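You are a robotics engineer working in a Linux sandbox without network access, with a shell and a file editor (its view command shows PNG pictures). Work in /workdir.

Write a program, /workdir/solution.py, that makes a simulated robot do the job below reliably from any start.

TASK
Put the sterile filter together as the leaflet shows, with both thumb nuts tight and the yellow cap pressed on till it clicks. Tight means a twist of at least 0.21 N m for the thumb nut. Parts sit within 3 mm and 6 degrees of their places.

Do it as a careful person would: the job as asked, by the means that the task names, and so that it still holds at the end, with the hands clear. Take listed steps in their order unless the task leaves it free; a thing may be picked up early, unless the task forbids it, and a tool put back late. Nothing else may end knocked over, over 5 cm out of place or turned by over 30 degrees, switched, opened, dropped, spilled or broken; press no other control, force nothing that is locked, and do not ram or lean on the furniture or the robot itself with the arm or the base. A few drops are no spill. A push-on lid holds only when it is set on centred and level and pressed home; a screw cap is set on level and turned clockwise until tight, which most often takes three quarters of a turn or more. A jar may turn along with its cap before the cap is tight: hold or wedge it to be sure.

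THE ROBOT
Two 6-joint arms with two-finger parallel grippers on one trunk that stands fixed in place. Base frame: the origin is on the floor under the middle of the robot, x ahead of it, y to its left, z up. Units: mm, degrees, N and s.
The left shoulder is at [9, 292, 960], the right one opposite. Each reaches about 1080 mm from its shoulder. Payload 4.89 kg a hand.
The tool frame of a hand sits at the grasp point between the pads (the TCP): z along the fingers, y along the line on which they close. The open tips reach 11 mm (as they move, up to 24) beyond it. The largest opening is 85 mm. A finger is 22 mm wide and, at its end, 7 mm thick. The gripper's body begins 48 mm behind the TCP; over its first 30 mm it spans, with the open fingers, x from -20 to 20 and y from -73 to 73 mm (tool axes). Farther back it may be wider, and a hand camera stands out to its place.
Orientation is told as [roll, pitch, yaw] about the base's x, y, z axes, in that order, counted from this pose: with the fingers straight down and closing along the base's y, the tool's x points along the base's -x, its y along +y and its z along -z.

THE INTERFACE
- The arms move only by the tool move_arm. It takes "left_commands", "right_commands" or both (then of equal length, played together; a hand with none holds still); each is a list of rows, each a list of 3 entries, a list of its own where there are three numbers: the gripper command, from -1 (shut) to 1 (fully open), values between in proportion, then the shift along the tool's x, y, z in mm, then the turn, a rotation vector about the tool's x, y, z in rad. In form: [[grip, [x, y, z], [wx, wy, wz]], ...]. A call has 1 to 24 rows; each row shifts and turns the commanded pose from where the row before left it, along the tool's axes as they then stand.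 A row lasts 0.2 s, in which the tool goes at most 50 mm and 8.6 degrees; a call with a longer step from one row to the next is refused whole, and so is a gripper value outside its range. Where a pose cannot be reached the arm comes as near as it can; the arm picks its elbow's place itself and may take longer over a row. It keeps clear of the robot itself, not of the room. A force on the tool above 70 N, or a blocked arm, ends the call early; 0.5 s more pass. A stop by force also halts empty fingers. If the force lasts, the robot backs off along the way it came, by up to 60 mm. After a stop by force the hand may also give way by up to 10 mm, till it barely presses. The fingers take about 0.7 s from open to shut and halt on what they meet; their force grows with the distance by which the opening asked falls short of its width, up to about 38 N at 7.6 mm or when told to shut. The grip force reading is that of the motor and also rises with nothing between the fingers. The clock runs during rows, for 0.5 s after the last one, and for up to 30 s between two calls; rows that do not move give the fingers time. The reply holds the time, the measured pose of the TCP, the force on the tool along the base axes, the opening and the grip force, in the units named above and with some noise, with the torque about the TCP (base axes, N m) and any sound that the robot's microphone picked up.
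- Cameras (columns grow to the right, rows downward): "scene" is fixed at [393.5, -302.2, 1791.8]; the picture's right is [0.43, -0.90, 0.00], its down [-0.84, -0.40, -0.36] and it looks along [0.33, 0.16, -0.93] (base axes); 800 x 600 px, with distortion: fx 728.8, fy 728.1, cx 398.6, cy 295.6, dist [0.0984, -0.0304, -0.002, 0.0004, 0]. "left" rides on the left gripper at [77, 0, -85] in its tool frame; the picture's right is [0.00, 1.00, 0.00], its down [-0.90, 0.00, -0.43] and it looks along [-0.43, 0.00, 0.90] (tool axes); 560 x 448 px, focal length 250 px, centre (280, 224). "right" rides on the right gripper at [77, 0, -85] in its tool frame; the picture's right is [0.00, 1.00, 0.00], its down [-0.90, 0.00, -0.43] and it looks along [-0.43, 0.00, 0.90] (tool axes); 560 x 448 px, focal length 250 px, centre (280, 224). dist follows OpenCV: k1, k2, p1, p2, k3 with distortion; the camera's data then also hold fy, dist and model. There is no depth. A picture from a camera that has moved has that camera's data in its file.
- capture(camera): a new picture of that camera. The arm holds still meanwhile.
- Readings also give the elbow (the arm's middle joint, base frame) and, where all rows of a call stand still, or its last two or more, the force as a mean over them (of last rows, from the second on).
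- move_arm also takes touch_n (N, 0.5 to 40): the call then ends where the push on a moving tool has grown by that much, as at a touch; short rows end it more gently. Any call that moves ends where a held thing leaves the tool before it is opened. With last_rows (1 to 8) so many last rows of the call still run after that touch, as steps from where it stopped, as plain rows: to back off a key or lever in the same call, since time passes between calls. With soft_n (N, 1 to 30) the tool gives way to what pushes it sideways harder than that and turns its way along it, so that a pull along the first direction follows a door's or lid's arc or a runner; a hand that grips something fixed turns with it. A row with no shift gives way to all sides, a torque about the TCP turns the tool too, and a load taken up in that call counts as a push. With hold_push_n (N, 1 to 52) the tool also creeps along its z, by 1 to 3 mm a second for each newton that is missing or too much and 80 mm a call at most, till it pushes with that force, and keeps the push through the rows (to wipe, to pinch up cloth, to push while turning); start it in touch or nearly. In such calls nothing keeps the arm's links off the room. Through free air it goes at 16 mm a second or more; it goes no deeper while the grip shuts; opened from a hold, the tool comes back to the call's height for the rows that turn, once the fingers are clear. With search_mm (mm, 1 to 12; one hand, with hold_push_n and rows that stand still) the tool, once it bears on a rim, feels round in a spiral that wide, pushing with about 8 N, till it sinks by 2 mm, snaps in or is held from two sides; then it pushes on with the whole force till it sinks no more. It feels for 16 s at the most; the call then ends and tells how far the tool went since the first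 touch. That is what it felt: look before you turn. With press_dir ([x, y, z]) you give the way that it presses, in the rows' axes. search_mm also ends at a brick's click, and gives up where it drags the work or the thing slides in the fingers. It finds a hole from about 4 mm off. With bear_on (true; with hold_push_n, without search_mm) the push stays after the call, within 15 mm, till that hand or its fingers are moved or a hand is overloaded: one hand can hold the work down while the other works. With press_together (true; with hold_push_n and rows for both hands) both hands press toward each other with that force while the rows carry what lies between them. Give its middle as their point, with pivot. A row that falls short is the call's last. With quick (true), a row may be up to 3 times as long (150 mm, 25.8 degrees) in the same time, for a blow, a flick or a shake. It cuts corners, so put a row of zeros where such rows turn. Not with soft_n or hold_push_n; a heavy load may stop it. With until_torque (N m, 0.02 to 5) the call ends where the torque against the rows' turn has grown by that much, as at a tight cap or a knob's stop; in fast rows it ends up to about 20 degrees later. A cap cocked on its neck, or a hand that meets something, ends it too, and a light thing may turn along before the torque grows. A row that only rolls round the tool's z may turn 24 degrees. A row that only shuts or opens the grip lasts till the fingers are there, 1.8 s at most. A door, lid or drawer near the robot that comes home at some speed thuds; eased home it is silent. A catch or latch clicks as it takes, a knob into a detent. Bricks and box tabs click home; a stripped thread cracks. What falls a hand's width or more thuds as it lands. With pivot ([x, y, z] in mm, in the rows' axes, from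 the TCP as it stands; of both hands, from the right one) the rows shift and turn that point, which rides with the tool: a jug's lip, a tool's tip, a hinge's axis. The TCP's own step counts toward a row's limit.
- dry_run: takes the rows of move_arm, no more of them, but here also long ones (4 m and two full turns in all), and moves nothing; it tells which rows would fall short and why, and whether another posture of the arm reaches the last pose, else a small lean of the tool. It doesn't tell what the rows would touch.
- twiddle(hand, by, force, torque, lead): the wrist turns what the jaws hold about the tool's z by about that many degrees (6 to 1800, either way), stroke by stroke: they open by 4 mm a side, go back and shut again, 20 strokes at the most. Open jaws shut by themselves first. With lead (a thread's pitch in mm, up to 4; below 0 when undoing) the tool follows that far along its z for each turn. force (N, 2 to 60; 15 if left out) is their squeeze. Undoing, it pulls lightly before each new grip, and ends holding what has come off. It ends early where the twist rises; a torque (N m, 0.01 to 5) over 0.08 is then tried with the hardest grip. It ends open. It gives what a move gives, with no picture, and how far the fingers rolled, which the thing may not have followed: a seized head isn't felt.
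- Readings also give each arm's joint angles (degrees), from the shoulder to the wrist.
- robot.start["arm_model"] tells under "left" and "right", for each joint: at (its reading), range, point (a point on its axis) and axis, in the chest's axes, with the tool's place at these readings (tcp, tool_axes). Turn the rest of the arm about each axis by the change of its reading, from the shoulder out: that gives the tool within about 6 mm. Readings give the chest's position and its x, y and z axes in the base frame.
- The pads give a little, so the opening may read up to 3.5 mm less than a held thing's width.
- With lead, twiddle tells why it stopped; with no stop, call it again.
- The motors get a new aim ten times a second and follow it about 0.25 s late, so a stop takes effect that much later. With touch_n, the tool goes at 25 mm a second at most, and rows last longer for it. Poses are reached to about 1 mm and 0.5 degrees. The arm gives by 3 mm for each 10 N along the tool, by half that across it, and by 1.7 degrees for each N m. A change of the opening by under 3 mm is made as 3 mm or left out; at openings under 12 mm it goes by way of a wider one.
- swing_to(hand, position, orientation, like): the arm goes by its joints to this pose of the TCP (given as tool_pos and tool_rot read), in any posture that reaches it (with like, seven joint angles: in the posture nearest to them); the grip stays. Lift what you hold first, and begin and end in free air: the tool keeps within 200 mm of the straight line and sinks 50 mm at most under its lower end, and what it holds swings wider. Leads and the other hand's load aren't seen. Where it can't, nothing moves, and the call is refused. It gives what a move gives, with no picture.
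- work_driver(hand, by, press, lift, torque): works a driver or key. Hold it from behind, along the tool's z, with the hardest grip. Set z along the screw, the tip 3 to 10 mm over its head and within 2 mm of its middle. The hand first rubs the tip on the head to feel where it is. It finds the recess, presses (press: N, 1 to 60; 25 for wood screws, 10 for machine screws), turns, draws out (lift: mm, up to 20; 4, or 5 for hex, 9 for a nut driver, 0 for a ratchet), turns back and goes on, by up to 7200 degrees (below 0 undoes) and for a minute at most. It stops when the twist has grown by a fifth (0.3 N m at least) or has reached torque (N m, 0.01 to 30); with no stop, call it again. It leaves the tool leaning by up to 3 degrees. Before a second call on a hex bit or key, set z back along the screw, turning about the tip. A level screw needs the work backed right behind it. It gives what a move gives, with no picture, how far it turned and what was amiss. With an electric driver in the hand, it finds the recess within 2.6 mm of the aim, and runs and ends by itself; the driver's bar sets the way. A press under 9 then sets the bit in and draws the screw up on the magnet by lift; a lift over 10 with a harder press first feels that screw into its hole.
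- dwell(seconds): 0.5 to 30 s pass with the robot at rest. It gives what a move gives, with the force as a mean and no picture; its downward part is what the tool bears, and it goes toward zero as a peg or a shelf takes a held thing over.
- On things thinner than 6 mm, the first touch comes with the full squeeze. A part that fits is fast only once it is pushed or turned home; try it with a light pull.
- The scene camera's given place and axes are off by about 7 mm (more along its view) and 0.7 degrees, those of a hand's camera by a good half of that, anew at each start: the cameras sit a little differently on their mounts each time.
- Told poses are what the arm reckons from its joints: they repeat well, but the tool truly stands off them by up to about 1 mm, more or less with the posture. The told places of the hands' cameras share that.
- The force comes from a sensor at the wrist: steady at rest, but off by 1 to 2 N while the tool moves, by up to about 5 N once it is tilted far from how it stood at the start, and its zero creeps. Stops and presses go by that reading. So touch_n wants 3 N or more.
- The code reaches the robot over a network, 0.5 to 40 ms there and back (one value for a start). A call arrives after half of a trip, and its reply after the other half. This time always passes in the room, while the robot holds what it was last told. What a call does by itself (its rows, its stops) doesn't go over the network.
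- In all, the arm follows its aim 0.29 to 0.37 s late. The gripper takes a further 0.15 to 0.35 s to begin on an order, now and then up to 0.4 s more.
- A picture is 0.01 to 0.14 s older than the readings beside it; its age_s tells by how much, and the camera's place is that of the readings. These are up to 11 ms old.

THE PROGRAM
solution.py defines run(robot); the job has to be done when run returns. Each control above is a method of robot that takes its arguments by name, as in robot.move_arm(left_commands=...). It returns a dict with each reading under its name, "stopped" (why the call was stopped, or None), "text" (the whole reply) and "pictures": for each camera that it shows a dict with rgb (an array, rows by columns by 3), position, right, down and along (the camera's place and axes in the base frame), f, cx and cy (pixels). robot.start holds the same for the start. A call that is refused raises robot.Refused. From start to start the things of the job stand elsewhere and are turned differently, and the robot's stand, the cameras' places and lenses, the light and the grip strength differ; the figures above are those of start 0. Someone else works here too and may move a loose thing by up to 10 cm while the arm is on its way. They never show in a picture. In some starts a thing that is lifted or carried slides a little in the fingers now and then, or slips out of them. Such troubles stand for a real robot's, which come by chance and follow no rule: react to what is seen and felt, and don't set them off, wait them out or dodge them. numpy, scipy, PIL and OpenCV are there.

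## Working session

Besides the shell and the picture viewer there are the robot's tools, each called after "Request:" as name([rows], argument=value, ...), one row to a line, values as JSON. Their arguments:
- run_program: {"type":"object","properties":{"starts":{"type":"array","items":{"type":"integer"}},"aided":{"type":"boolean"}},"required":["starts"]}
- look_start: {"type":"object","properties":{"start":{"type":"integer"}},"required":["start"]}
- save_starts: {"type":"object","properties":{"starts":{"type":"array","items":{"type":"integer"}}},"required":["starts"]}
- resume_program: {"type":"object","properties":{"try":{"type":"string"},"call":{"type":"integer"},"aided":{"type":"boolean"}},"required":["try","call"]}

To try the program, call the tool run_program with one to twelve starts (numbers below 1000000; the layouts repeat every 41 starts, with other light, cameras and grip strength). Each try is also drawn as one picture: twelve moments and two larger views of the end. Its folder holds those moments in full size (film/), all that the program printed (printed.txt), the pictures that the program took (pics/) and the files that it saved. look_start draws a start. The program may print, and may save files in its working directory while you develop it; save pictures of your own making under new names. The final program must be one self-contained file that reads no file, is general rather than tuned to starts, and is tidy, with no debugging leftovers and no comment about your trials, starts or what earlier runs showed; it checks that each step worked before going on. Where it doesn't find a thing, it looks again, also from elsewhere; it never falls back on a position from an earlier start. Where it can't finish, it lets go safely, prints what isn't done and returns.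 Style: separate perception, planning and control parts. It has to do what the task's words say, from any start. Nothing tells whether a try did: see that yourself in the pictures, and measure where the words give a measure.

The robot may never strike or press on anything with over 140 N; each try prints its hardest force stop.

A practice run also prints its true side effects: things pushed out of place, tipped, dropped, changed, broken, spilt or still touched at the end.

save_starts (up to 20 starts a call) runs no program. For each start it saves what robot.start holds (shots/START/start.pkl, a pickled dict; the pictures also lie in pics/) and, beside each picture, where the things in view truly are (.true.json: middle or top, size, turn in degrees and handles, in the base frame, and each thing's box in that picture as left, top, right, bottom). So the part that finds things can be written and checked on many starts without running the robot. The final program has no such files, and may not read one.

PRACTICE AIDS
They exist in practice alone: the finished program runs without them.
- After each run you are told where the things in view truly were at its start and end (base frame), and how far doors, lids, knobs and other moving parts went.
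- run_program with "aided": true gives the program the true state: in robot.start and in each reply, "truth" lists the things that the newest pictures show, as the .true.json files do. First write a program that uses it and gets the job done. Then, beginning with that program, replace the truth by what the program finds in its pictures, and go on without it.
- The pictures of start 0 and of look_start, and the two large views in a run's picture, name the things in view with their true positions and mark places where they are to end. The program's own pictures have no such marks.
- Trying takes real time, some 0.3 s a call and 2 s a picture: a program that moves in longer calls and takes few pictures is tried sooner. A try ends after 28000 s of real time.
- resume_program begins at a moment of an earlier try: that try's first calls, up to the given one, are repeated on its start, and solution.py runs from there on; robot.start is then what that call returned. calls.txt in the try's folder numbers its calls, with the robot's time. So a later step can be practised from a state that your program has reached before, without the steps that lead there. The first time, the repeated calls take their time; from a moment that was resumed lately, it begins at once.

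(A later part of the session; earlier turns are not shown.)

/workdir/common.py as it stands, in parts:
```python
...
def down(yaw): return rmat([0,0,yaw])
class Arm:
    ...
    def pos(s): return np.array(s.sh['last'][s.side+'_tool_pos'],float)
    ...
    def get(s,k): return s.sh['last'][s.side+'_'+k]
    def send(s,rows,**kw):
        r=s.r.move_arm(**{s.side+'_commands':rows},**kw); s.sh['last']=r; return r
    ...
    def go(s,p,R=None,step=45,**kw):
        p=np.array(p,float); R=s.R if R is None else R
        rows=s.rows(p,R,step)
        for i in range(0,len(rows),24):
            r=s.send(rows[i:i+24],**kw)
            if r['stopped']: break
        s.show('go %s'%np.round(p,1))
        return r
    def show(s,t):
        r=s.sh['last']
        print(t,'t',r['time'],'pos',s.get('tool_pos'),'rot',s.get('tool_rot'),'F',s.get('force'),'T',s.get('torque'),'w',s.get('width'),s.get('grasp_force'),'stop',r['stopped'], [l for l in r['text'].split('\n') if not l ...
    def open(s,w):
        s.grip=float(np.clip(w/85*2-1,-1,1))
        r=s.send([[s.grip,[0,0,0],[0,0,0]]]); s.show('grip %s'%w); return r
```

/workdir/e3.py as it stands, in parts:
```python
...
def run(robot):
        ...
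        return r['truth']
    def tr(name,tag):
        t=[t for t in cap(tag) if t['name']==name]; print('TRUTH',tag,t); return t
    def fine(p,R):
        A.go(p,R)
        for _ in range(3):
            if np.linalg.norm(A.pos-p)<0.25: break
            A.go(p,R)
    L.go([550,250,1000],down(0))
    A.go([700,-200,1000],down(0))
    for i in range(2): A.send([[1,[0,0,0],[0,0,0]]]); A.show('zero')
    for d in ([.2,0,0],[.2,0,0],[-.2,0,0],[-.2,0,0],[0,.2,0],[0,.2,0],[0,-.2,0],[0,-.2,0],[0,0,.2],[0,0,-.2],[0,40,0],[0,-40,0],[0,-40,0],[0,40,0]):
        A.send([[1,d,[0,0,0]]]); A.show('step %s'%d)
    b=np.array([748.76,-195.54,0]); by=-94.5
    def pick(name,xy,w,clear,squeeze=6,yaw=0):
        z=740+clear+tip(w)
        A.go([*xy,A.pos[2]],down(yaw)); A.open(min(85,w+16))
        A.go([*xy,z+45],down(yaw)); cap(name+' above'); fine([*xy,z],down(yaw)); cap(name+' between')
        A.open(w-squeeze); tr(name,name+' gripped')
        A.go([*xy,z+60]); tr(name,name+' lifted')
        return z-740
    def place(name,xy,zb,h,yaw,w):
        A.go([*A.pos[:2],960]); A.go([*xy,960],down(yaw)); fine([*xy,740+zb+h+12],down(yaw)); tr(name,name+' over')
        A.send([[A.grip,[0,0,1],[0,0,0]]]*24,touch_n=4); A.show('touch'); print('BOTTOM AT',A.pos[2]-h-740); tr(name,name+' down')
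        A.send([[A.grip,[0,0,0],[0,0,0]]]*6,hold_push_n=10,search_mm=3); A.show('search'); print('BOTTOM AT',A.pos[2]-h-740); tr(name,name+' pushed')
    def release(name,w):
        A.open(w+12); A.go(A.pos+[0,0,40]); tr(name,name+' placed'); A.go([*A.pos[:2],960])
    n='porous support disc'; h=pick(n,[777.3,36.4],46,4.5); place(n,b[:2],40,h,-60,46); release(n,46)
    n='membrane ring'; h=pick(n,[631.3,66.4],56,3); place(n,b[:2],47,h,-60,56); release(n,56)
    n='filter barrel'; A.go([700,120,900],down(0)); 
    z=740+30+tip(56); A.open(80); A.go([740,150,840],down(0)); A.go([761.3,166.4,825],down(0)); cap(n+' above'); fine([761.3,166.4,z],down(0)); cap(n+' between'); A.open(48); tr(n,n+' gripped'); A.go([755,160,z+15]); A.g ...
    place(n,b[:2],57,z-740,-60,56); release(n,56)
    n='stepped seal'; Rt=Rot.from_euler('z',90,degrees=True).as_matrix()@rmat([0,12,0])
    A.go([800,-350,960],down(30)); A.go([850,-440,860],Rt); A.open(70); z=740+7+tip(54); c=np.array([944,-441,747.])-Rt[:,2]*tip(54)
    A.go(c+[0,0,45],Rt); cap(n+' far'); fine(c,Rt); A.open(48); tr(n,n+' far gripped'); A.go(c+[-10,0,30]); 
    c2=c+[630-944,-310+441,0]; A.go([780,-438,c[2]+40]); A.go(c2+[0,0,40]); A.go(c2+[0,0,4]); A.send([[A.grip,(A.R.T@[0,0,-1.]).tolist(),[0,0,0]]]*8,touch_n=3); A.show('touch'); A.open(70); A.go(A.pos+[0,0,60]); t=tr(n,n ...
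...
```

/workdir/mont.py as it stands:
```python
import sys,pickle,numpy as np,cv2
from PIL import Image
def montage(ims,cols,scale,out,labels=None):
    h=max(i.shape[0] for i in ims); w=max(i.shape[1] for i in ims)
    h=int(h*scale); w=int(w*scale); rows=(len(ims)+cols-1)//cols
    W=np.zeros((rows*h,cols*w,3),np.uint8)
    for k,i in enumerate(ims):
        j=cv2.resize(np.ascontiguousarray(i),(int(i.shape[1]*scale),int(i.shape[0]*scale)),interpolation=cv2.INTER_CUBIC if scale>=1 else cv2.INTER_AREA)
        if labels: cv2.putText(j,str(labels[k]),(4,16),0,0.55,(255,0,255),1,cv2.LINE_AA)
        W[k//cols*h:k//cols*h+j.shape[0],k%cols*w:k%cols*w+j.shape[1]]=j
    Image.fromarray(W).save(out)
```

```bash
cd /workdir; f=runs/007_start0/printed.txt; sed -i "s/'hardest press of base, trunk or arm so far: [0-9]* N'//" $f; sed -n 2,18p $f | cut -c1-90; grep -E "^(TRUTH|touch|search|BOTTOM|grip)|stopped" $f | sed -e "s/'size': \[[^]]*\], //; s/'name': '[a-z ]*', //; s/; the commanded pose is now the measured one//; s/stop None//" | cut -c1-290 | head -64
```

```text
go [ 700. -200. 1000.] t 4.2 pos [700.0, -200.6, 999.5] rot [-0.1, 0.1, 0.0] F [0.0, 0.3, 
zero t 5.1 pos [699.9, -200.5, 999.4] rot [0.0, 0.0, 0.0] F [0.0, 0.5, -0.9] T [-0.07, -0.
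zero t 5.9 pos [699.9, -200.6, 999.5] rot [0.0, 0.0, 0.0] F [0.2, 0.4, -0.8] T [-0.06, 0.0
step [0.2, 0, 0] t 6.8 pos [699.9, -200.6, 999.5] rot [0.0, 0.0, 0.0] F [0.3, 0.5, -0.5] T
step [0.2, 0, 0] t 7.6 pos [699.9, -200.6, 999.5] rot [0.0, 0.0, 0.0] F [0.3, 0.4, -0.8] T
step [-0.2, 0, 0] t 8.4 pos [699.9, -200.6, 999.5] rot [0.0, 0.0, 0.0] F [0.1, 0.5, -0.8] 
step [-0.2, 0, 0] t 9.2 pos [699.9, -200.6, 999.5] rot [0.0, 0.0, 0.0] F [0.1, 0.4, -0.7] 
step [0, 0.2, 0] t 10.1 pos [699.9, -200.6, 999.5] rot [0.0, 0.0, 0.0] F [0.0, 0.6, -0.6] 
step [0, 0.2, 0] t 10.9 pos [699.9, -200.6, 999.5] rot [0.0, 0.0, 0.0] F [0.1, 0.3, -0.7] 
step [0, -0.2, 0] t 11.7 pos [699.9, -200.6, 999.5] rot [0.0, 0.0, 0.0] F [0.1, 0.5, -0.5]
step [0, -0.2, 0] t 12.6 pos [699.9, -200.6, 999.5] rot [0.0, 0.0, 0.0] F [0.2, 0.5, -0.7]
step [0, 0, 0.2] t 13.4 pos [699.9, -200.6, 999.5] rot [0.0, 0.0, 0.0] F [0.1, 0.0, -0.5] 
step [0, 0, -0.2] t 14.2 pos [699.9, -200.6, 999.5] rot [0.0, 0.0, 0.0] F [0.3, 0.3, -0.8]
step [0, 40, 0] t 15.1 pos [700.1, -160.3, 999.6] rot [-0.1, 0.0, 0.0] F [1.1, 0.1, 0.1] T
step [0, -40, 0] t 15.9 pos [700.0, -200.3, 999.3] rot [0.1, 0.0, 0.0] F [1.0, 0.4, 0.5] T
step [0, -40, 0] t 16.9 pos [700.0, -240.8, 999.7] rot [0.1, 0.0, 0.0] F [0.3, 0.9, -0.8] 
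step [0, 40, 0] t 17.7 pos [700.2, -200.8, 999.8] rot [-0.1, 0.0, 0.0] F [0.0, -0.6, -0.1]
grip 62 t 20.8 pos [776.8, 36.5, 999.7] rot [-0.1, 0.0, 0.0] F [0.9, -0.5, -0.1] T [0.07, 0.12, 0.0] w 61.9 0.1  []
grip 40 t 27.8 pos [777.2, 36.9, 765.7] rot [-0.1, 0.0, 0.0] F [0.4, -0.3, -1.3] T [0.04, 0.05, 0.0] w 45.6 21.7  []
TRUTH porous support disc gripped [{'centre': [777.0, 37.0, 747.0], 'yaw': -62.0, 'tilt': 0, 'foot_top_z': [740.0, 754.0]}]
TRUTH porous support disc lifted [{'centre': [776.0, 35.0, 807.0], 'yaw': -62.0, 'tilt': 0, 'foot_top_z': [800.0, 814.0]}]
TRUTH porous support disc over [{'centre': [748.0, -195.0, 799.0], 'yaw': -122.0, 'tilt': 0, 'foot_top_z': [792.0, 807.0]}]
touch t 38.2 pos [748.5, -195.5, 805.9] rot [0.0, 0.1, -59.9] F [0.2, -0.5, 0.2] T [0.06, 0.04, 0.02] w 45.6 21.6 stop stopped in row 15 (right hand): the force on the tool changed by as much as was asked; the commanded pose now lies on the row's line, as far along as the tool got []
BOTTOM AT 40.00866428635811
TRUTH porous support disc down [{'centre': [748.0, -195.0, 787.0], 'yaw': -122.0, 'tilt': 0, 'foot_top_z': [780.0, 794.0]}]
search t 43.9 pos [748.4, -196.9, 806.1] rot [0.6, 0.3, -58.9] F [1.8, 1.4, 0.1] T [-0.05, 0.06, 0.0] w 45.6 21.9 stop stopped in row 6 (right hand): it sank and bears again, or is held from two sides ['the right tool went since the first touch: [-0.1, -1.5, 0.4]']
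BOTTOM AT 40.20866428635816
TRUTH porous support disc pushed [{'centre': [748.0, -196.0, 788.0], 'yaw': -121.0, 'tilt': 1, 'foot_top_z': [780.0, 795.0]}]
grip 58 t 45.1 pos [748.4, -196.9, 806.1] rot [0.6, 0.3, -58.9] F [0.5, 0.4, -0.3] T [-0.06, 0.06, 0.0] w 58.5 0.0  []
TRUTH porous support disc placed [{'centre': [748.0, -196.0, 787.0], 'yaw': -121.0, 'tilt': 0, 'foot_top_z': [780.0, 794.0]}]
grip 72 t 50.7 pos [631.2, 65.9, 960.4] rot [-0.3, -0.1, 0.1] F [0.7, 0.2, 0.4] T [-0.01, 0.07, -0.01] w 72.6 0.1  []
grip 50 t 57.4 pos [631.5, 66.0, 762.2] rot [-0.3, -0.1, 0.1] F [0.2, -0.1, -0.1] T [0.02, 0.01, 0.0] w 55.1 18.4  []
TRUTH membrane ring gripped [{'centre': [631.0, 66.0, 747.0], 'yaw': -130.0, 'tilt': 0, 'foot_top_z': [740.0, 754.0]}]
TRUTH membrane ring lifted [{'centre': [631.0, 66.0, 808.0], 'yaw': -130.0, 'tilt': 0, 'foot_top_z': [800.0, 815.0]}]
TRUTH membrane ring over [{'centre': [749.0, -196.0, 806.0], 'yaw': 170.0, 'tilt': 0, 'foot_top_z': [799.0, 813.0]}]
touch t 69.5 pos [748.5, -195.9, 810.5] rot [0.1, -0.2, -60.0] F [0.3, 0.6, 1.0] T [-0.07, 0.08, 0.0] w 55.1 18.8 stop stopped in row 15 (right hand): the force on the tool changed by as much as was asked; the commanded pose now lies on the row's line, as far along as the tool got []
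BOTTOM AT 48.03248381278024
TRUTH membrane ring down [{'centre': [749.0, -195.0, 795.0], 'yaw': 170.0, 'tilt': 0, 'foot_top_z': [788.0, 802.0]}]
search t 78.6 pos [750.8, -194.5, 809.5] rot [-0.7, -0.4, -58.9] F [-0.8, -1.7, 0.4] T [0.08, 0.01, -0.01] w 54.3 16.3 stop stopped in row 6 (right hand): it sank and bears again, or is held from two sides ['the right tool went since the first touch: [2.1, 1.4, -0.8]']
BOTTOM AT 47.03248381278024
TRUTH membrane ring pushed [{'centre': [751.0, -194.0, 795.0], 'yaw': 168.0, 'tilt': 0, 'foot_top_z': [788.0, 802.0]}]
grip 68 t 79.9 pos [751.3, -194.2, 809.0] rot [-0.7, -0.4, -58.9] F [0.4, -0.6, -0.5] T [0.08, 0.05, 0.0] w 68.0 0.0  []
TRUTH membrane ring placed [{'centre': [750.0, -194.0, 795.0], 'yaw': 168.0, 'tilt': 0, 'foot_top_z': [788.0, 802.0]}]
grip 80 t 85.4 pos [700.0, 120.3, 900.2] rot [0.1, -0.1, 0.0] F [-0.1, -0.3, -0.2] T [0.05, -0.02, -0.01] w 80.2 0.0  []
grip 48 t 92.6 pos [760.8, 166.1, 789.5] rot [-0.1, 0.2, 0.0] F [-0.2, 0.0, 0.1] T [0.03, -0.03, 0.0] w 54.7 30.6  []
TRUTH filter barrel gripped [{'centre': [761.0, 166.0, 767.0], 'yaw': 11.0, 'tilt': 0, 'foot_top_z': [740.0, 795.0]}]
TRUTH filter barrel lifted [{'centre': [699.0, 100.0, 828.0], 'yaw': 11.0, 'tilt': 0, 'foot_top_z': [800.0, 855.0]}]
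TRUTH filter barrel over [{'centre': [748.0, -195.0, 836.0], 'yaw': -49.0, 'tilt': 0, 'foot_top_z': [809.0, 864.0]}]
touch t 105.9 pos [748.5, -194.9, 846.4] rot [-0.1, -0.1, -60.1] F [0.9, -0.2, -2.2] T [0.06, 0.09, -0.01] w 54.7 29.8 stop stopped in row 16 (right hand): the force on the tool changed by as much as was asked; the commanded pose now lies on the row's line, as far along as the tool got []
BOTTOM AT 56.93248381278022
TRUTH filter barrel down [{'centre': [749.0, -195.0, 825.0], 'yaw': -49.0, 'tilt': 0, 'foot_top_z': [797.0, 852.0]}]
search t 123.2 pos [750.8, -197.0, 845.7] rot [0.3, 0.1, -60.9] F [1.3, 1.8, 5.0] T [0.1, -0.03, 0.01] w 54.0 23.2  ['the right tool went since the first touch: [2.0, -2.0, -0.4]']
BOTTOM AT 56.23248381278029
TRUTH filter barrel pushed [{'centre': [751.0, -198.0, 824.0], 'yaw': -46.0, 'tilt': 0, 'foot_top_z': [797.0, 852.0]}]
grip 68 t 125.0 pos [750.7, -197.2, 845.7] rot [0.1, 0.1, -61.0] F [0.0, -0.3, 0.1] T [0.05, 0.0, -0.01] w 68.0 0.0  []
TRUTH filter barrel placed [{'centre': [751.0, -198.0, 824.0], 'yaw': -46.0, 'tilt': 0, 'foot_top_z': [797.0, 852.0]}]
grip 70 t 133.6 pos [850.0, -440.8, 860.2] rot [-0.3, 12.5, 89.9] F [0.9, 0.0, -0.4] T [-0.01, 0.11, -0.04] w 70.7 0.0  []
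grip 48 t 139.6 pos [944.1, -437.1, 766.3] rot [-0.3, 11.8, 89.8] F [2.3, 0.0, -0.4] T [-0.01, 0.29, -0.07] w 47.9 0.1  []
TRUTH stepped seal far gripped [{'centre': [957.0, -524.0, 747.0], 'yaw': -160.0, 'tilt': 0, 'foot_top_z': [740.0, 754.0]}]
touch t 147.4 pos [630.1, -305.8, 763.1] rot [-0.1, 12.1, 89.9] F [1.9, -0.7, 0.4] T [0.1, 0.26, -0.06] w 47.9 0.1 stop stopped in row 8 (right hand): the force on the tool changed by as much as was asked; the commanded pose now lies on the row's line, as far along as the tool got []
grip 70 t 148.8 pos [630.1, -305.8, 763.1] rot [-0.1, 12.1, 89.9] F [2.0, -0.7, -0.1] T [0.1, 0.25, -0.06] w 69.9 0.1  []
TRUTH stepped seal staged [{'centre': [957.0, -524.0, 747.0], 'yaw': -160.0, 'tilt': 0, 'foot_top_z': [740.0, 754.0]}]
go [ 957.3 -524.6  822.8] t 152.4 pos [850.7, -449.6, 823.6] rot [-2.0, 4.3, 29.7] F [0.7, -0.5, 0.5] T [0.07, 0.1, -0.02] w 69.9 0.0 stop stopped in row 10 (right hand): the arm was blocked ['the right forearm leant on something, up to 31 N']
grip 70 t 153.2 pos [850.9, -449.6, 823.7] rot [-2.0, 4.2, 29.7] F [1.1, -0.5, 0.7] T [0.07, 0.14, -0.02] w 69.9 0.1  ['the right forearm leant on something, up to 7 N']
go [ 957.3 -524.6  810.4] t 154.1 pos [855.2, -449.0, 824.1] rot [-2.0, 3.9, 28.4] F [0.5, 0.1, 0.0] T [-0.03, 0.05, -0.01] w 69.9 0.0 stop stopped in row 2 (right hand): the arm was blocked (forearm on something outside) ['the right forearm leant on something, up to 32 N']
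go [ 957.3 -524.6  765.4] t 155.0 pos [863.5, -449.1, 822.7] rot [-2.5, 3.3, 26.8] F [1.0, 0.1, 0.5] T [-0.01, 0.13, -0.02] w 69.9 0.0 stop stopped in row 2 (right hand): the arm was blocked (forearm on something outside) ['the right forearm leant on something, up to 49 N', ]
go [ 957.3 -524.6  765.4] t 155.8 pos [865.3, -448.5, 821.7] rot [-2.5, 3.3, 26.5] F [1.0, -0.7, -0.2] T [0.09, 0.13, -0.01] w 69.9 0.1 stop stopped in row 2 (right hand): the arm was blocked ['the right forearm leant on something, up to 49 N', ]
go [ 957.3 -524.6  765.4] t 156.6 pos [869.2, -448.2, 820.2] rot [-2.5, 3.2, 25.7] F [1.1, -0.9, -0.1] T [0.13, 0.14, -0.02] w 69.9 0.0 stop stopped in row 2 (right hand): the arm was blocked ['the right forearm leant on something, up to 51 N', ]
go [ 957.3 -524.6  765.4] t 157.5 pos [876.5, -447.6, 818.7] rot [-2.6, 2.9, 24.3] F [1.2, -1.2, -1.2] T [0.12, 0.17, -0.02] w 69.9 0.0 stop stopped in row 2 (right hand): the arm was blocked ['the right forearm leant on something, up to 39 N', ]
grip 48 t 158.8 pos [876.1, -447.5, 817.9] rot [-2.6, 2.9, 24.3] F [1.2, -0.7, -0.7] T [0.1, 0.17, -0.02] w 47.9 0.1  ['the right forearm leant on something, up to 12 N', ]
TRUTH stepped seal gripped [{'centre': [957.0, -524.0, 747.0], 'yaw': -160.0, 'tilt': 0, 'foot_top_z': [740.0, 754.0]}]
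go [ 957.3 -524.6  825.4] t 159.7 pos [882.7, -448.5, 818.9] rot [-2.8, 3.0, 24.7] F [0.6, -1.0, -0.3] T [0.12, 0.08, -0.03] w 47.9 0.1 stop stopped in row 2 (right hand): the arm was blocked (forearm on something outside) ['the right forearm leant on something, up to 40 N', ]
TRUTH stepped seal lifted [{'centre': [957.0, -524.0, 747.0], 'yaw': -160.0, 'tilt': 0, 'foot_top_z': [740.0, 754.0]}]
go [ 882.7 -448.5  960. ] t 161.2 pos [882.3, -449.5, 926.2] rot [-3.0, 2.7, 24.6] F [0.6, 0.3, -0.6] T [-0.05, 0.09, -0.01] w 47.9 0.1 stop stopped in row 4 (right hand): the arm was blocked ['the right forearm leant on something, up to 22 N', ]
TRUTH stepped seal over [{'centre': [957.0, -524.0, 747.0], 'yaw': -160.0, 'tilt': 0, 'foot_top_z': [740.0, 754.0]}]
touch t 171.5 pos [748.2, -195.8, 873.2] rot [-0.2, 0.0, -60.0] F [1.2, -0.8, 0.5] T [0.11, 0.17, 0.0] w 47.9 0.1 stop stopped in row 17 (right hand): the force on the tool changed by as much as was asked; the commanded pose now lies on the row's line, as far along as the tool got []
BOTTOM AT 107.80417078099924
TRUTH stepped seal down [{'centre': [957.0, -524.0, 747.0], 'yaw': -160.0, 'tilt': 0, 'foot_top_z': [740.0, 754.0]}]
search t 188.8 pos [746.9, -193.7, 872.5] rot [0.1, -0.1, -59.9] F [1.9, -3.0, 7.7] T [0.03, 0.22, -0.02] w 48.3 2.1  ['the right tool went since the first touch: [-1.4, 1.9, -0.3]', ]
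BOTTOM AT 107.1041707809992
TRUTH stepped seal pushed [{'centre': [957.0, -524.0, 747.0], 'yaw': -160.0, 'tilt': 0, 'foot_top_z': [740.0, 754.0]}]
```

View /workdir/runs/007_start0/film.png

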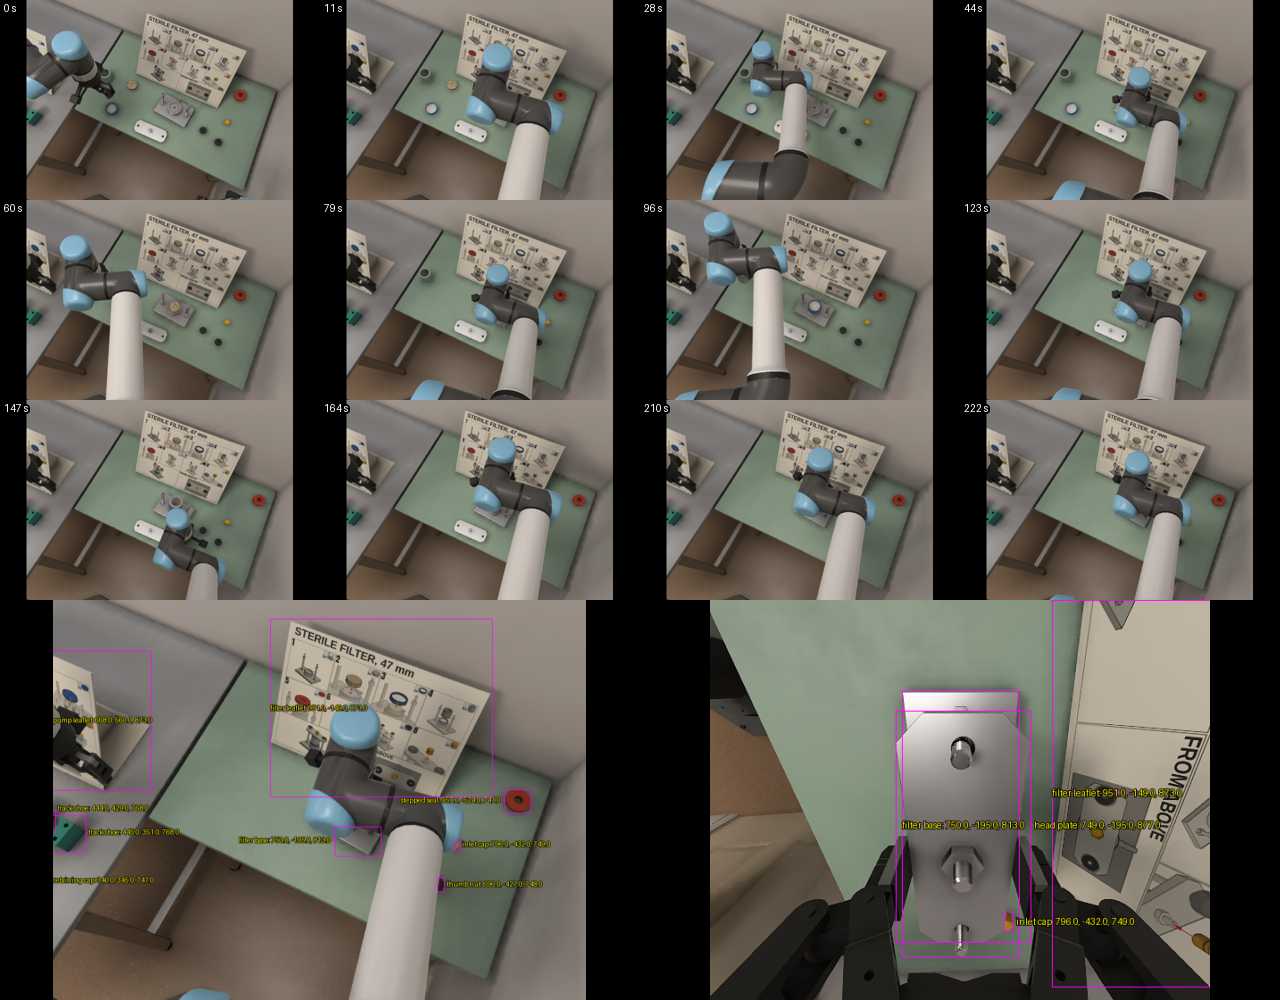

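```bash
cd /workdir; python3 -c "
from mont import *
L=pickle.load(open('runs/007_start0/log.pkl','rb'))
for l in L[20:31]:
    print(l[0],l[2]['time'],l[2]['right_tool_pos'],[(t['name'][-7:],t['centre']) for t in l[3] if t['name'] in('stepped seal','filter leaflet')])
S=[l for l in L if l[0].endswith(('lifted','over','placed','far')) and not (l[0].startswith('stepped') and not l[0].endswith('far'))]
montage([l[1]['rgb'][90:440,130:430] for l in S],6,1.1,'tmp/a.png',[l[0][-18:] for l in S])
"; grep -n "" runs/007_start0/calls.txt | tail -3
```

```text
filter barrel over 102.1 [748.1, -195.1, 858.5] [('ed seal', [944.0, -441.0, 747.0]), ('leaflet', [939.0, -160.0, 873.0])]
filter barrel down 105.9 [748.5, -194.9, 846.4] [('ed seal', [944.0, -441.0, 747.0]), ('leaflet', [939.0, -160.0, 873.0])]
filter barrel pushed 123.2 [750.8, -197.0, 845.7] [('ed seal', [944.0, -441.0, 747.0]), ('leaflet', [939.0, -160.0, 873.0])]
filter barrel placed 125.9 [750.0, -197.6, 883.1] [('ed seal', [944.0, -441.0, 747.0]), ('leaflet', [939.0, -160.0, 873.0])]
stepped seal far 135.0 [944.1, -436.2, 811.4] [('ed seal', [954.0, -504.0, 747.0]), ('leaflet', [951.0, -149.0, 873.0])]
stepped seal far gripped 139.6 [944.1, -437.1, 766.3] [('ed seal', [957.0, -524.0, 747.0]), ('leaflet', [951.0, -149.0, 873.0])]
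stepped seal staged 149.9 [630.1, -305.8, 822.8] [('ed seal', [957.0, -524.0, 747.0]), ('leaflet', [951.0, -149.0, 873.0])]
stepped seal above 154.1 [855.2, -449.0, 824.1] [('ed seal', [957.0, -524.0, 747.0]), ('leaflet', [951.0, -149.0, 873.0])]
stepped seal between 157.5 [876.5, -447.6, 818.7] [('ed seal', [957.0, -524.0, 747.0]), ('leaflet', [951.0, -149.0, 873.0])]
stepped seal gripped 158.8 [876.1, -447.5, 817.9] [('ed seal', [957.0, -524.0, 747.0]), ('leaflet', [951.0, -149.0, 873.0])]
stepped seal lifted 159.7 [882.7, -448.5, 818.9] [('ed seal', [957.0, -524.0, 747.0]), ('leaflet', [951.0, -149.0, 873.0])]
171:171 215.4 s capture
172:172 222.3 s move_arm
173:173 222.3 s capture
```

View /workdir/tmp/a.png

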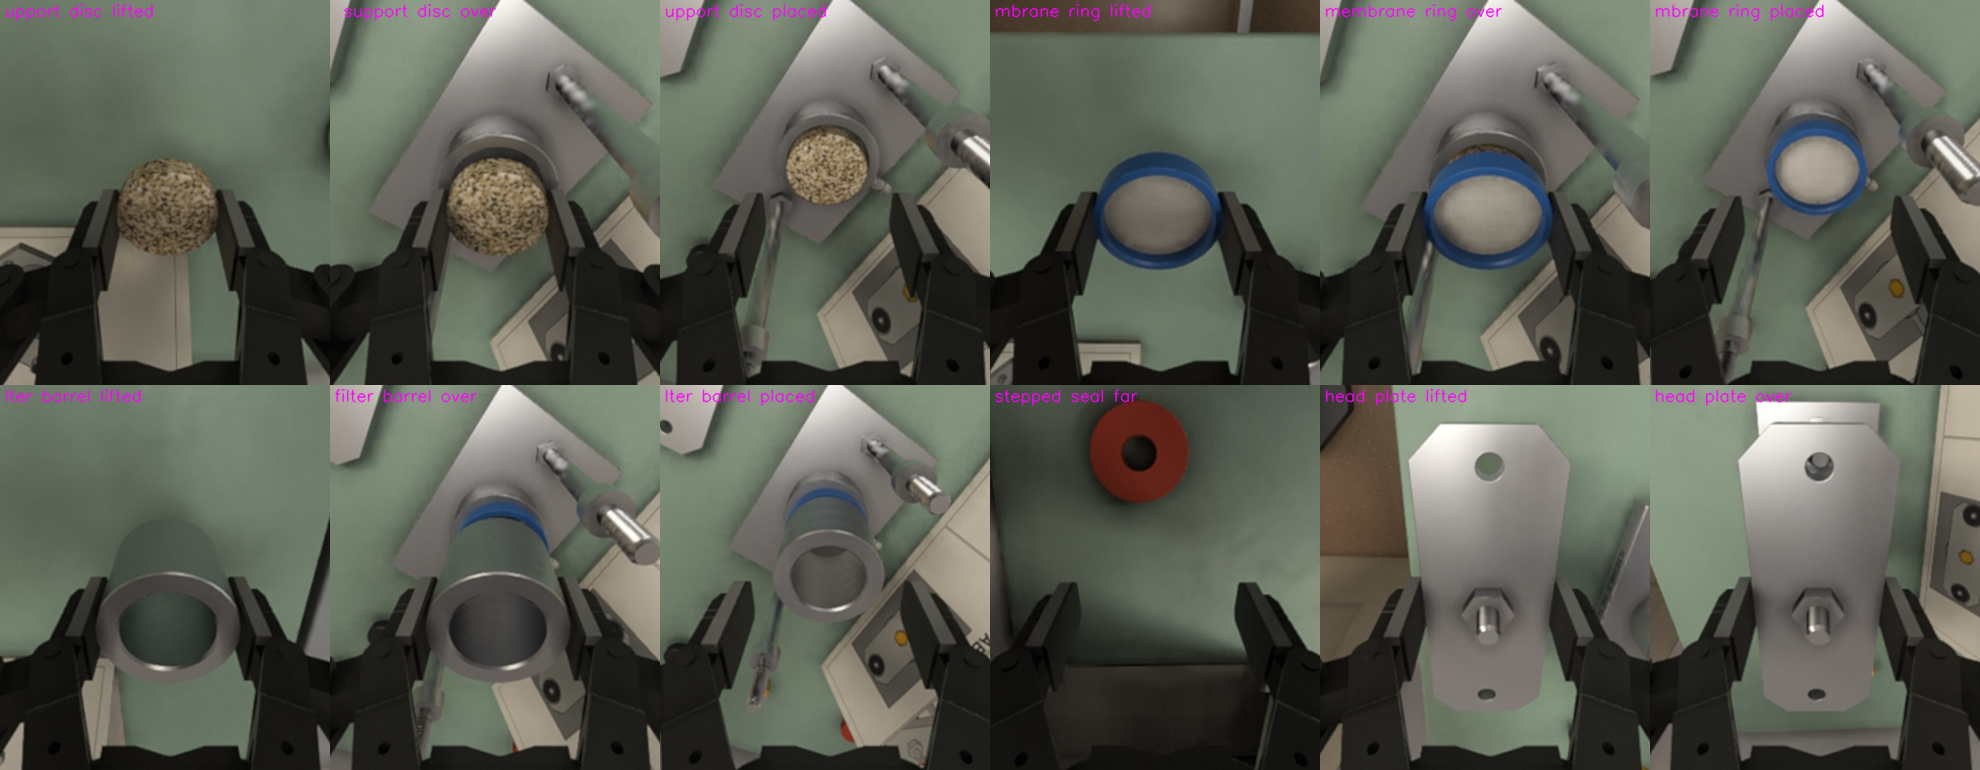

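```bash
cd /workdir; python3 - <<'E'
s=open('e3.py').read()
head=s[:s.index("    L.go([550")]
mid=s[s.index("    b=np.array([748.76"):s.index("    n='porous support disc'")]
open('e4.py','w').write(head+mid+'''
    A.grip=0.13
    release('head plate',56)
    u=np.array([np.cos(np.radians(by)),np.sin(np.radians(by))])
    def tw(**k):
        sh['last']=robot.twiddle(hand='right',**k); A.show('twiddle %s'%k); A.grip=A.get('width')/85*2-1; print(A.get('joint angles'))
    for i,(xy,sg) in enumerate((([696,-427],1),([716,-349],-1))):
        n='thumb nut'; A.go([700,-350,960],down(-60)); h=pick(n,xy,30,5,6,yaw=-60)
        s=b[:2]+60*sg*u
        A.go([*A.pos[:2],960]); A.go([*s,960],down(0)); fine([*s,740+147+h+4],down(0)); tr(n,n+' over')
        A.send([[A.grip,[0,0,1],[0,0,0]]]*24,touch_n=4); A.show('touch'); print('BOTTOM AT',A.pos[2]-h-740); tr(n,n+' down')
        if i==0:
            for k in range(4):
                tw(by=720,lead=1.25,torque=0.3); tr(n,n+' turned')
                if 'twist' in sh['last']['text'] and 'no stop' not in sh['last']['text'] and k>0: break
        else:
            for k in range(14):
                r=A.send([[A.grip,[0,0,0],[0,0,0.2]]]*(12 if k==0 else 24),hold_push_n=4,until_torque=0.3); A.show('turn'); tr(n,n+' turned')
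                if r['stopped']: break
                A.open(40); A.send([[A.grip,[0,0,0],[0,0,-0.4]]]*12); A.show('back'); A.open(20)
        release(n,30)
    n='inlet cap'; A.go([760,-350,960],down(-60)); h=pick(n,[796,-432],20,5,5,yaw=-60)
    A.go([*A.pos[:2],970]); A.go([*b[:2],970],down(-60)); fine([*b[:2],740+151+h+4],down(-60)); tr(n,n+' over')
    A.send([[A.grip,[0,0,1],[0,0,0]]]*24,touch_n=4); A.show('touch'); print('BOTTOM AT',A.pos[2]-h-740); tr(n,n+' down')
    for f in (8,12,16,20,26,30):
        A.send([[A.grip,[0,0,0],[0,0,0]]]*8,hold_push_n=f); A.show('push %s'%f); tr(n,n+' pushed')
    release(n,20)
''')
E
cat common.py e4.py > solution.py
cat > pp.sh <<'E'
sed -e "s/'hardest press of base, trunk or arm so far: [0-9]* N'//; s/'size': \[[^]]*\], //g; s/'name': '[a-z ]*', //g; s/; the commanded pose is now the measured one//; s/; the commanded pose now lies on the row's line, as far along as the tool got//; s/stop None//; s/'//g; s/\.0\b//g" $1/printed.txt
E
```

```text
(no output)
```

Request:
resume_program(try="007_start0", call=172, aided=true)

```text
start 0: the program ran to its end; ended at 590 s after 147 calls; force stops 0; side effects: none; picture: runs/008_start0/film.png
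truly, at the start (base frame, mm): filter base middle [750.0, -195.0, 813.0], turned -95.0 degrees; porous support disc middle [777.0, 37.0, 747.0], turned -62.0 degrees; membrane ring middle [631.0, 67.0, 747.0], turned -129.0 degrees; filter barrel middle [761.0, 167.0, 767.0], turned 11.0 degrees; stepped seal middle [944.0, -441.0, 747.0], turned -161.0 degrees; head plate middle [614.0, -141.0, 754.0], turned -89.0 degrees; thumb nut middle [696.0, -427.0, 748.0], turned 40.0 degrees; thumb nut middle [716.0, -349.0, 748.0], turned 166.0 degrees; inlet cap middle [796.0, -432.0, 749.0], turned 143.0 degrees; track shoe middle [445.0, 351.0, 768.0], turned -95.0 degrees; filter leaflet middle [939.0, -160.0, 873.0], turned -90.0 degrees
truly, at the end (base frame, mm): filter base middle [750.0, -195.0, 813.0], turned -94.0 degrees; porous support disc middle [748.0, -194.0, 787.0], turned -109.0 degrees; membrane ring middle [748.0, -193.0, 795.0], turned 163.0 degrees; filter barrel middle [749.0, -194.0, 824.0], turned -46.0 degrees; stepped seal middle [957.0, -524.0, 747.0], turned -160.0 degrees; head plate middle [749.0, -194.0, 877.0], turned -95.0 degrees; thumb nut middle [744.0, -255.0, 881.0], turned 80.0 degrees; thumb nut middle [753.0, -135.0, 881.0], turned -146.0 degrees; inlet cap middle [749.0, -194.0, 888.0], turned 144.0 degrees; filter leaflet middle [951.0, -149.0, 873.0], turned -89.0 degrees; track shoe middle [445.0, 351.0, 768.0], turned -95.0 degrees; track shoe middle [444.0, 429.0, 768.0], turned -86.0 degrees; retaining cap middle [340.0, 345.0, 747.0], turned 90.0 degrees; pump leaflet middle [668.0, 560.0, 873.0], turned -90.0 degrees
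8.0]}]
push 12 t 576.6 pos [749.0, -195.2, 909.2] rot [0.3, -0.1, -59.7] F [-1.2, -0.8, 12.3] T [-0.02, 0.23, 0.0] w 20.1 18.4 stop None ['heard: snap', 'hardest press of base, trunk or arm so far: 40 N']
TRUTH inlet cap pushed [{'name': 'inlet cap', 'centre': [749.0, -195.0, 888.0], 'size': [20.0, 20.0, 18.0], 'yaw': 144.0, 'tilt': 0, 'foot_top_z': [879.0, 897.0]}]
push 16 t 578.8 pos [749.0, -195.2, 909.1] rot [0.5, -0.1, -59.6] F [-2.2, -1.0, 16.0] T [0.0, 0.2, 0.0] w 20.1 18.1 stop None ['hardest press of base, trunk or arm so far: 40 N']
TRUTH inlet cap pushed [{'name': 'inlet cap', 'centre': [749.0, -194.0, 888.0], 'size': [20.0, 20.0, 18.0], 'yaw': 144.0, 'tilt': 0, 'foot_top_z': [879.0, 897.0]}]
push 20 t 581.1 pos [749.2, -195.4, 906.1] rot [0.5, -0.1, -59.6] F [-3.3, -1.6, 17.6] T [0.0, 0.24, 0.01] w 19.8 18.1 stop None ['hardest press of base, trunk or arm so far: 40 N']
TRUTH inlet cap pushed [{'name': 'inlet cap', 'centre': [749.0, -194.0, 888.0], 'size': [20.0, 20.0, 18.0], 'yaw': 144.0, 'tilt': 0, 'foot_top_z': [879.0, 897.0]}]
push 26 t 583.4 pos [749.4, -195.7, 902.6] rot [0.4, -0.1, -59.6] F [-6.4, -2.6, 26.0] T [0.09, 0.21, -0.01] w 19.8 18.3 stop None ['hardest press of base, trunk or arm so far: 40 N']
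TRUTH inlet cap pushed [{'name': 'inlet cap', 'centre': [749.0, -194.0, 888.0], 'size': [20.0, 20.0, 18.0], 'yaw': 144.0, 'tilt': 0, 'foot_top_z': [879.0, 897.0]}]
push 30 t 585.7 pos [749.4, -195.7, 902.5] rot [0.4, -0.2, -59.6] F [-7.1, -2.7, 30.0] T [0.05, 0.27, -0.02] w 19.8 18.2 stop None ['hardest press of base, trunk or arm so far: 40 N']
TRUTH inlet cap pushed [{'name': 'inlet cap', 'centre': [749.0, -194.0, 888.0], 'size': [20.0, 20.0, 18.0], 'yaw': 144.0, 'tilt': 0, 'foot_top_z': [879.0, 897.0]}]
grip 32 t 587.8 pos [749.4, -195.7, 902.5] rot [0.3, -0.1, -59.6] F [0.2, -0.2, 0.7] T [0.02, 0.03, -0.01] w 32.3 0.1 stop None ['hardest press of base, trunk or arm so far: 40 N']
go [ 749.4 -195.7  942.5] t 588.6 pos [749.2, -195.5, 927.0] rot [0.3, -0.1, -59.6] F [0.2, 0.1, -0.3] T [-0.02, 0.04, -0.01] w 32.3 0.2 stop None ['hardest press of base, trunk or arm so far: 40 N']
TRUTH inlet cap placed [{'name': 'inlet cap', 'centre': [749.0, -194.0, 888.0], 'size': [20.0, 20.0, 18.0], 'yaw': 144.0, 'tilt': 0, 'foot_top_z': [879.0, 897.0]}]
go [ 749.2 -195.5  960. ] t 589.5 pos [749.0, -195.5, 960.8] rot [0.3, -0.1, -59.6] F [0.1, -0.1, -0.5] T [0.01, 0.03, -0.01] w 32.3 0.0 stop None ['hardest press of base, trunk or arm so far: 40 N']
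```

```bash
cd /workdir; sh pp.sh runs/008_start0 | grep -vE "^(go|back|grip 40)" | cut -c1-420 | head -75
```

```text
grip 68 t 223.5 pos [749.6, -194.4, 883.4] rot [-0.1, -1.8, -94.8] F [1.4, -0.4, -0.2] T [0.06, 0.2, -0.01] w 68.4 0  []
TRUTH head plate placed [{centre: [749, -195, 877], yaw: -95, tilt: 0, foot_top_z: [863, 891]}]
grip 46 t 229.3 pos [696.4, -426.9, 960.7] rot [-0.1, -0.3, -60] F [0.9, 0.2, 0] T [-0.03, 0.14, 0] w 46.4 0.1  []
grip 24 t 236.4 pos [695.7, -427.6, 768.3] rot [-0.1, -0.3, -60] F [0.9, -0.1, 0.5] T [0.03, 0.13, 0.01] w 29.6 21.6  []
TRUTH thumb nut gripped [{centre: [696, -427, 748], yaw: 40, tilt: 1, foot_top_z: [740, 756]}, {centre: [716, -349, 748], yaw: 166, tilt: 0, foot_top_z: [740, 756]}]
TRUTH thumb nut lifted [{centre: [696, -426, 808], yaw: 40, tilt: 1, foot_top_z: [800, 816]}, {centre: [716, -349, 748], yaw: 166, tilt: 0, foot_top_z: [740, 756]}]
TRUTH thumb nut over [{centre: [744, -255, 899], yaw: 100, tilt: 1, foot_top_z: [891, 908]}, {centre: [716, -349, 748], yaw: 166, tilt: 0, foot_top_z: [740, 756]}]
touch t 247.3 pos [744.5, -255.4, 908.8] rot [-0.2, 0, -0.1] F [1.1, -0.4, -0.4] T [0.07, 0.2, 0.01] w 29.3 21.1 stop stopped in row 12 (right hand): the force on the tool changed by as much as was asked []
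BOTTOM AT 140.38169186833488
TRUTH thumb nut down [{centre: [744, -255, 888], yaw: 101, tilt: 0, foot_top_z: [880, 896]}, {centre: [716, -349, 748], yaw: 166, tilt: 0, foot_top_z: [740, 756]}]
twiddle {by: 720, lead: 1.25, torque: 0.3} t 300.2 pos [744.3, -255.3, 907.9] rot [-0.7, -0.4, 0.4] F [1.4, 0.7, 0.2] T [-0.1, 0.2, 0] w 44.1 0  [, fingers rolled: 720, strokes: 6]
[2.8, 33.5, 0, 81.5, 115.3, 90.7, 2.4]
TRUTH thumb nut turned [{centre: [744, -255, 886], yaw: 105, tilt: 0, foot_top_z: [878, 894]}, {centre: [716, -349, 748], yaw: 166, tilt: 0, foot_top_z: [740, 756]}]
twiddle {by: 720, lead: 1.25, torque: 0.3} t 354.4 pos [744.3, -255.2, 906.3] rot [-0.7, -0.5, 0.4] F [1, 0, -0.2] T [0.01, 0.14, 0] w 44.1 0.1  [, fingers rolled: 720, strokes: 6]
[2.8, 33.6, 0, 81.6, 115.6, 90.7, 2.4]
TRUTH thumb nut turned [{centre: [744, -255, 883], yaw: 105, tilt: 0, foot_top_z: [875, 891]}, {centre: [716, -349, 748], yaw: 166, tilt: 0, foot_top_z: [740, 756]}]
twiddle {by: 720, lead: 1.25, torque: 0.3} t 408.2 pos [743.8, -255.5, 904.2] rot [-0.5, -0.5, 0.6] F [0.7, -0.6, 0.6] T [0.1, 0.1, 0] w 44.1 0.1  [, fingers rolled: 720, strokes: 6]
[2.7, 33.6, 0, 81.9, 116, 90.5, 2.1]
TRUTH thumb nut turned [{centre: [744, -255, 881], yaw: 106, tilt: 0, foot_top_z: [873, 889]}, {centre: [716, -349, 748], yaw: 166, tilt: 0, foot_top_z: [740, 756]}]
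twiddle {by: 720, lead: 1.25, torque: 0.3} t 421.7 pos [743.7, -255.6, 904.2] rot [-0.3, -0.9, -25.4] F [0.6, -0.2, 0.5] T [0.03, 0.08, 0] w 44.1 0.1 stop the twist at the wrist rose to the torque asked for [, fingers rolled: 19, strokes: 2, stopped: the twist at the wrist rose to the torque asked for]
[2.8, 33.5, 0, 82.1, 116.2, 90.7, 28.3]
TRUTH thumb nut turned [{centre: [744, -255, 881], yaw: 79, tilt: 0, foot_top_z: [873, 889]}, {centre: [716, -349, 748], yaw: 166, tilt: 0, foot_top_z: [740, 756]}]
grip 42 t 423.2 pos [743.7, -255.6, 904.2] rot [-0.3, -0.9, -25.4] F [0.5, 0, 0.5] T [0.02, 0.07, 0] w 41 0  []
TRUTH thumb nut placed [{centre: [744, -255, 881], yaw: 79, tilt: 0, foot_top_z: [873, 889]}, {centre: [716, -349, 748], yaw: 166, tilt: 0, foot_top_z: [740, 756]}]
grip 46 t 428.6 pos [715.8, -348.7, 960] rot [0, 0, -59.7] F [0.4, 0.4, -0.2] T [-0.06, 0.05, 0.01] w 46 0  []
grip 24 t 434.8 pos [715.7, -348.8, 768.3] rot [0, 0.4, -60.2] F [1.1, -0.2, 0.4] T [0.03, 0.14, -0.01] w 29.3 22  []
TRUTH thumb nut gripped [{centre: [744, -255, 881], yaw: 79, tilt: 0, foot_top_z: [873, 889]}, {centre: [716, -350, 748], yaw: 166, tilt: 1, foot_top_z: [740, 756]}]
TRUTH thumb nut lifted [{centre: [744, -255, 881], yaw: 79, tilt: 0, foot_top_z: [873, 889]}, {centre: [716, -350, 809], yaw: 166, tilt: 0, foot_top_z: [801, 817]}]
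TRUTH thumb nut over [{centre: [744, -255, 881], yaw: 79, tilt: 0, foot_top_z: [873, 889]}, {centre: [754, -136, 899], yaw: -134, tilt: 1, foot_top_z: [891, 907]}]
touch t 446.4 pos [752.8, -135.8, 908.3] rot [0, 0.4, 0.1] F [1, 0.5, 0.6] T [0.02, 0.15, 0.02] w 29.3 22.5 stop stopped in row 13 (right hand): the force on the tool changed by as much as was asked []
BOTTOM AT 139.88169186833488
TRUTH thumb nut down [{centre: [744, -255, 881], yaw: 79, tilt: 0, foot_top_z: [873, 889]}, {centre: [754, -136, 888], yaw: -134, tilt: 0, foot_top_z: [880, 896]}]
turn t 449.4 pos [754.6, -135.3, 907.9] rot [0, 0.1, -137.8] F [2.8, 0.9, 3.7] T [0.17, 0.13, 0.03] w 29.3 22  []
TRUTH thumb nut turned [{centre: [744, -255, 881], yaw: 79, tilt: 0, foot_top_z: [873, 889]}, {centre: [754, -136, 888], yaw: 88, tilt: 0, foot_top_z: [880, 896]}]
grip 20 t 455.8 pos [753.5, -135.5, 906] rot [0.1, 0.1, 137.4] F [1.2, 3, 1.1] T [-0.15, 0.01, -0.04] w 29.3 30.6  []
turn t 461.2 pos [753.2, -136.2, 905.1] rot [0, 0, -137.6] F [0.8, 0.4, 4.5] T [0.01, 0.2, 0.03] w 29.3 37  []
TRUTH thumb nut turned [{centre: [744, -255, 881], yaw: 79, tilt: 0, foot_top_z: [873, 889]}, {centre: [754, -136, 887], yaw: 174, tilt: 0, foot_top_z: [879, 895]}]
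grip 20 t 467.7 pos [753.7, -135.8, 903.7] rot [0.1, -0.1, 137.3] F [2, 1.9, -0.5] T [0.07, 0.04, -0.01] w 29.6 31.2  []
turn t 473.1 pos [753.4, -135.9, 902.6] rot [-0.1, 0, -137.8] F [1.4, 0.8, 3.7] T [-0.07, 0.14, 0.03] w 29.6 31.7  []
TRUTH thumb nut turned [{centre: [744, -255, 881], yaw: 79, tilt: 0, foot_top_z: [873, 889]}, {centre: [753, -136, 886], yaw: -100, tilt: 0, foot_top_z: [878, 894]}]
grip 20 t 478.8 pos [753.6, -135.8, 901.2] rot [0.1, -0.1, 137.6] F [2.3, 1.5, 0.4] T [0, 0.15, 0] w 30 31.4  []
turn t 484.2 pos [753.4, -135.8, 900.3] rot [-0.1, -0.2, -138] F [0.6, 0.2, 4.7] T [0.06, 0.05, 0.03] w 30 30.7  []
TRUTH thumb nut turned [{centre: [744, -255, 881], yaw: 79, tilt: 0, foot_top_z: [873, 889]}, {centre: [753, -136, 885], yaw: -16, tilt: 0, foot_top_z: [877, 893]}]
grip 20 t 490.2 pos [753.6, -135.8, 898.5] rot [0.2, -0.3, 137.6] F [1.1, 0.3, 0.9] T [0.07, 0.08, 0.01] w 29.6 33.6  []
turn t 495.6 pos [753.4, -135.8, 897.8] rot [0, 0, -137.9] F [0.4, -0.8, 4.8] T [0.12, 0.11, 0.01] w 29.6 33.9  []
TRUTH thumb nut turned [{centre: [744, -255, 881], yaw: 79, tilt: 0, foot_top_z: [873, 889]}, {centre: [753, -136, 884], yaw: 68, tilt: 0, foot_top_z: [876, 892]}]
grip 20 t 502.4 pos [753.3, -136, 896.2] rot [0.1, 0.2, 137.4] F [0.6, 0, 0.4] T [0.03, 0.06, -0.01] w 29.3 36.8  []
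turn t 511.8 pos [753.2, -135.9, 896.2] rot [0, -0.1, -137.7] F [0.4, -0.1, 5.3] T [0.03, 0.09, 0.07] w 29.3 36.4  []
TRUTH thumb nut turned [{centre: [744, -255, 881], yaw: 79, tilt: 0, foot_top_z: [873, 889]}, {centre: [753, -135, 883], yaw: 149, tilt: 0, foot_top_z: [875, 891]}]
grip 20 t 517.8 pos [753.4, -135.9, 896.2] rot [0, 0.1, 137.2] F [2.4, 1.1, 2.7] T [0.02, 0.29, -0.02] w 29.3 30.2  []
turn t 524 pos [753.4, -135.4, 896.2] rot [0, 0, -137.9] F [0.1, 2.2, 3.4] T [0.06, 0.1, 0.01] w 28.9 30.3  []
TRUTH thumb nut turned [{centre: [744, -255, 881], yaw: 80, tilt: 0, foot_top_z: [873, 889]}, {centre: [753, -135, 882], yaw: -123, tilt: 0, foot_top_z: [874, 890]}]
grip 20 t 529.9 pos [753.5, -136.4, 896.3] rot [-0.1, -0.2, 137.5] F [1.4, 0.7, 2.6] T [0.01, 0.07, -0.04] w 29.6 31.9  []
turn t 536.5 pos [753.2, -135.9, 896.3] rot [0, -0.1, -138] F [-1.3, 1.2, 5.2] T [0.16, -0.11, 0.04] w 29.3 30.3  []
TRUTH thumb nut turned [{centre: [744, -255, 881], yaw: 80, tilt: 0, foot_top_z: [873, 889]}, {centre: [753, -135, 881], yaw: -35, tilt: 0, foot_top_z: [873, 889]}]
grip 20 t 542.7 pos [753.4, -135.8, 896.3] rot [0.1, 0.1, 137.3] F [0.2, -0.8, 5.1] T [-0.02, 0.11, -0.04] w 29.6 30.1  []
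turn t 545.7 pos [753.8, -135.4, 896.3] rot [0.1, 0.1, 18.7] F [1.9, 0.1, -2.8] T [0.07, 0.01, -0.2] w 28.9 35.7 stop stopped in row 11 (right hand): the torque grew by the amount asked []
TRUTH thumb nut turned [{centre: [744, -255, 881], yaw: 80, tilt: 0, foot_top_z: [873, 889]}, {centre: [753, -135, 881], yaw: -147, tilt: 0, foot_top_z: [873, 889]}]
grip 42 t 547 pos [753.7, -135.5, 896.3] rot [0.1, 0.1, 19.8] F [-0.7, 0.1, -0.7] T [-0.02, -0.1, -0.02] w 42.2 0.1  []
TRUTH thumb nut placed [{centre: [744, -255, 881], yaw: 80, tilt: 0, foot_top_z: [873, 889]}, {centre: [753, -135, 881], yaw: -146, tilt: 0, foot_top_z: [873, 889]}]
grip 36 t 553.4 pos [796.2, -431.9, 959.6] rot [-0.3, -0.2, -60.2] F [0.4, -0.4, 0.7] T [0.07, 0.06, -0.01] w 36.1 0.1  []
grip 15 t 560.2 pos [796.7, -432.3, 769.9] rot [-0.2, 0, -60.2] F [-0.3, 0.6, 2.6] T [-0.07, 0, -0.01] w 20.1 18.4  []
TRUTH inlet cap gripped [{centre: [796, -432, 749], yaw: 143, tilt: 0, foot_top_z: [740, 758]}]
TRUTH inlet cap lifted [{centre: [795, -431, 808], yaw: 143, tilt: 0, foot_top_z: [799, 817]}]
TRUTH inlet cap over [{centre: [748, -195, 904], yaw: 144, tilt: 1, foot_top_z: [895, 913]}]
touch t 572 pos [748.6, -195.2, 910.5] rot [0.3, 0, -59.7] F [0.9, 0.3, 1.1] T [-0.05, 0.09, 0] w 20.1 18.3 stop stopped in row 17 (right hand): the force on the tool changed by as much as was asked []
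BOTTOM AT 141.41914281340917
TRUTH inlet cap down [{centre: [748, -195, 889], yaw: 144, tilt: 0, foot_top_z: [880, 899]}]
push 8 t 574.3 pos [749, -195.1, 910.3] rot [0.4, 0, -59.7] F [0.2, 0.2, 6.6] T [-0.08, 0.11, -0.01] w 20.1 18.2  []
TRUTH inlet cap pushed [{centre: [749, -194, 889], yaw: 144, tilt: 1, foot_top_z: [880, 898]}]
push 12 t 576.6 pos [749, -195.2, 909.2] rot [0.3, -0.1, -59.7] F [-1.2, -0.8, 12.3] T [-0.02, 0.23, 0] w 20.1 18.4  [heard: snap, ]
TRUTH inlet cap pushed [{centre: [749, -195, 888], yaw: 144, tilt: 0, foot_top_z: [879, 897]}]
push 16 t 578.8 pos [749, -195.2, 909.1] rot [0.5, -0.1, -59.6] F [-2.2, -1, 16] T [0, 0.2, 0] w 20.1 18.1  []
TRUTH inlet cap pushed [{centre: [749, -194, 888], yaw: 144, tilt: 0, foot_top_z: [879, 897]}]
push 20 t 581.1 pos [749.2, -195.4, 906.1] rot [0.5, -0.1, -59.6] F [-3.3, -1.6, 17.6] T [0, 0.24, 0.01] w 19.8 18.1  []
```

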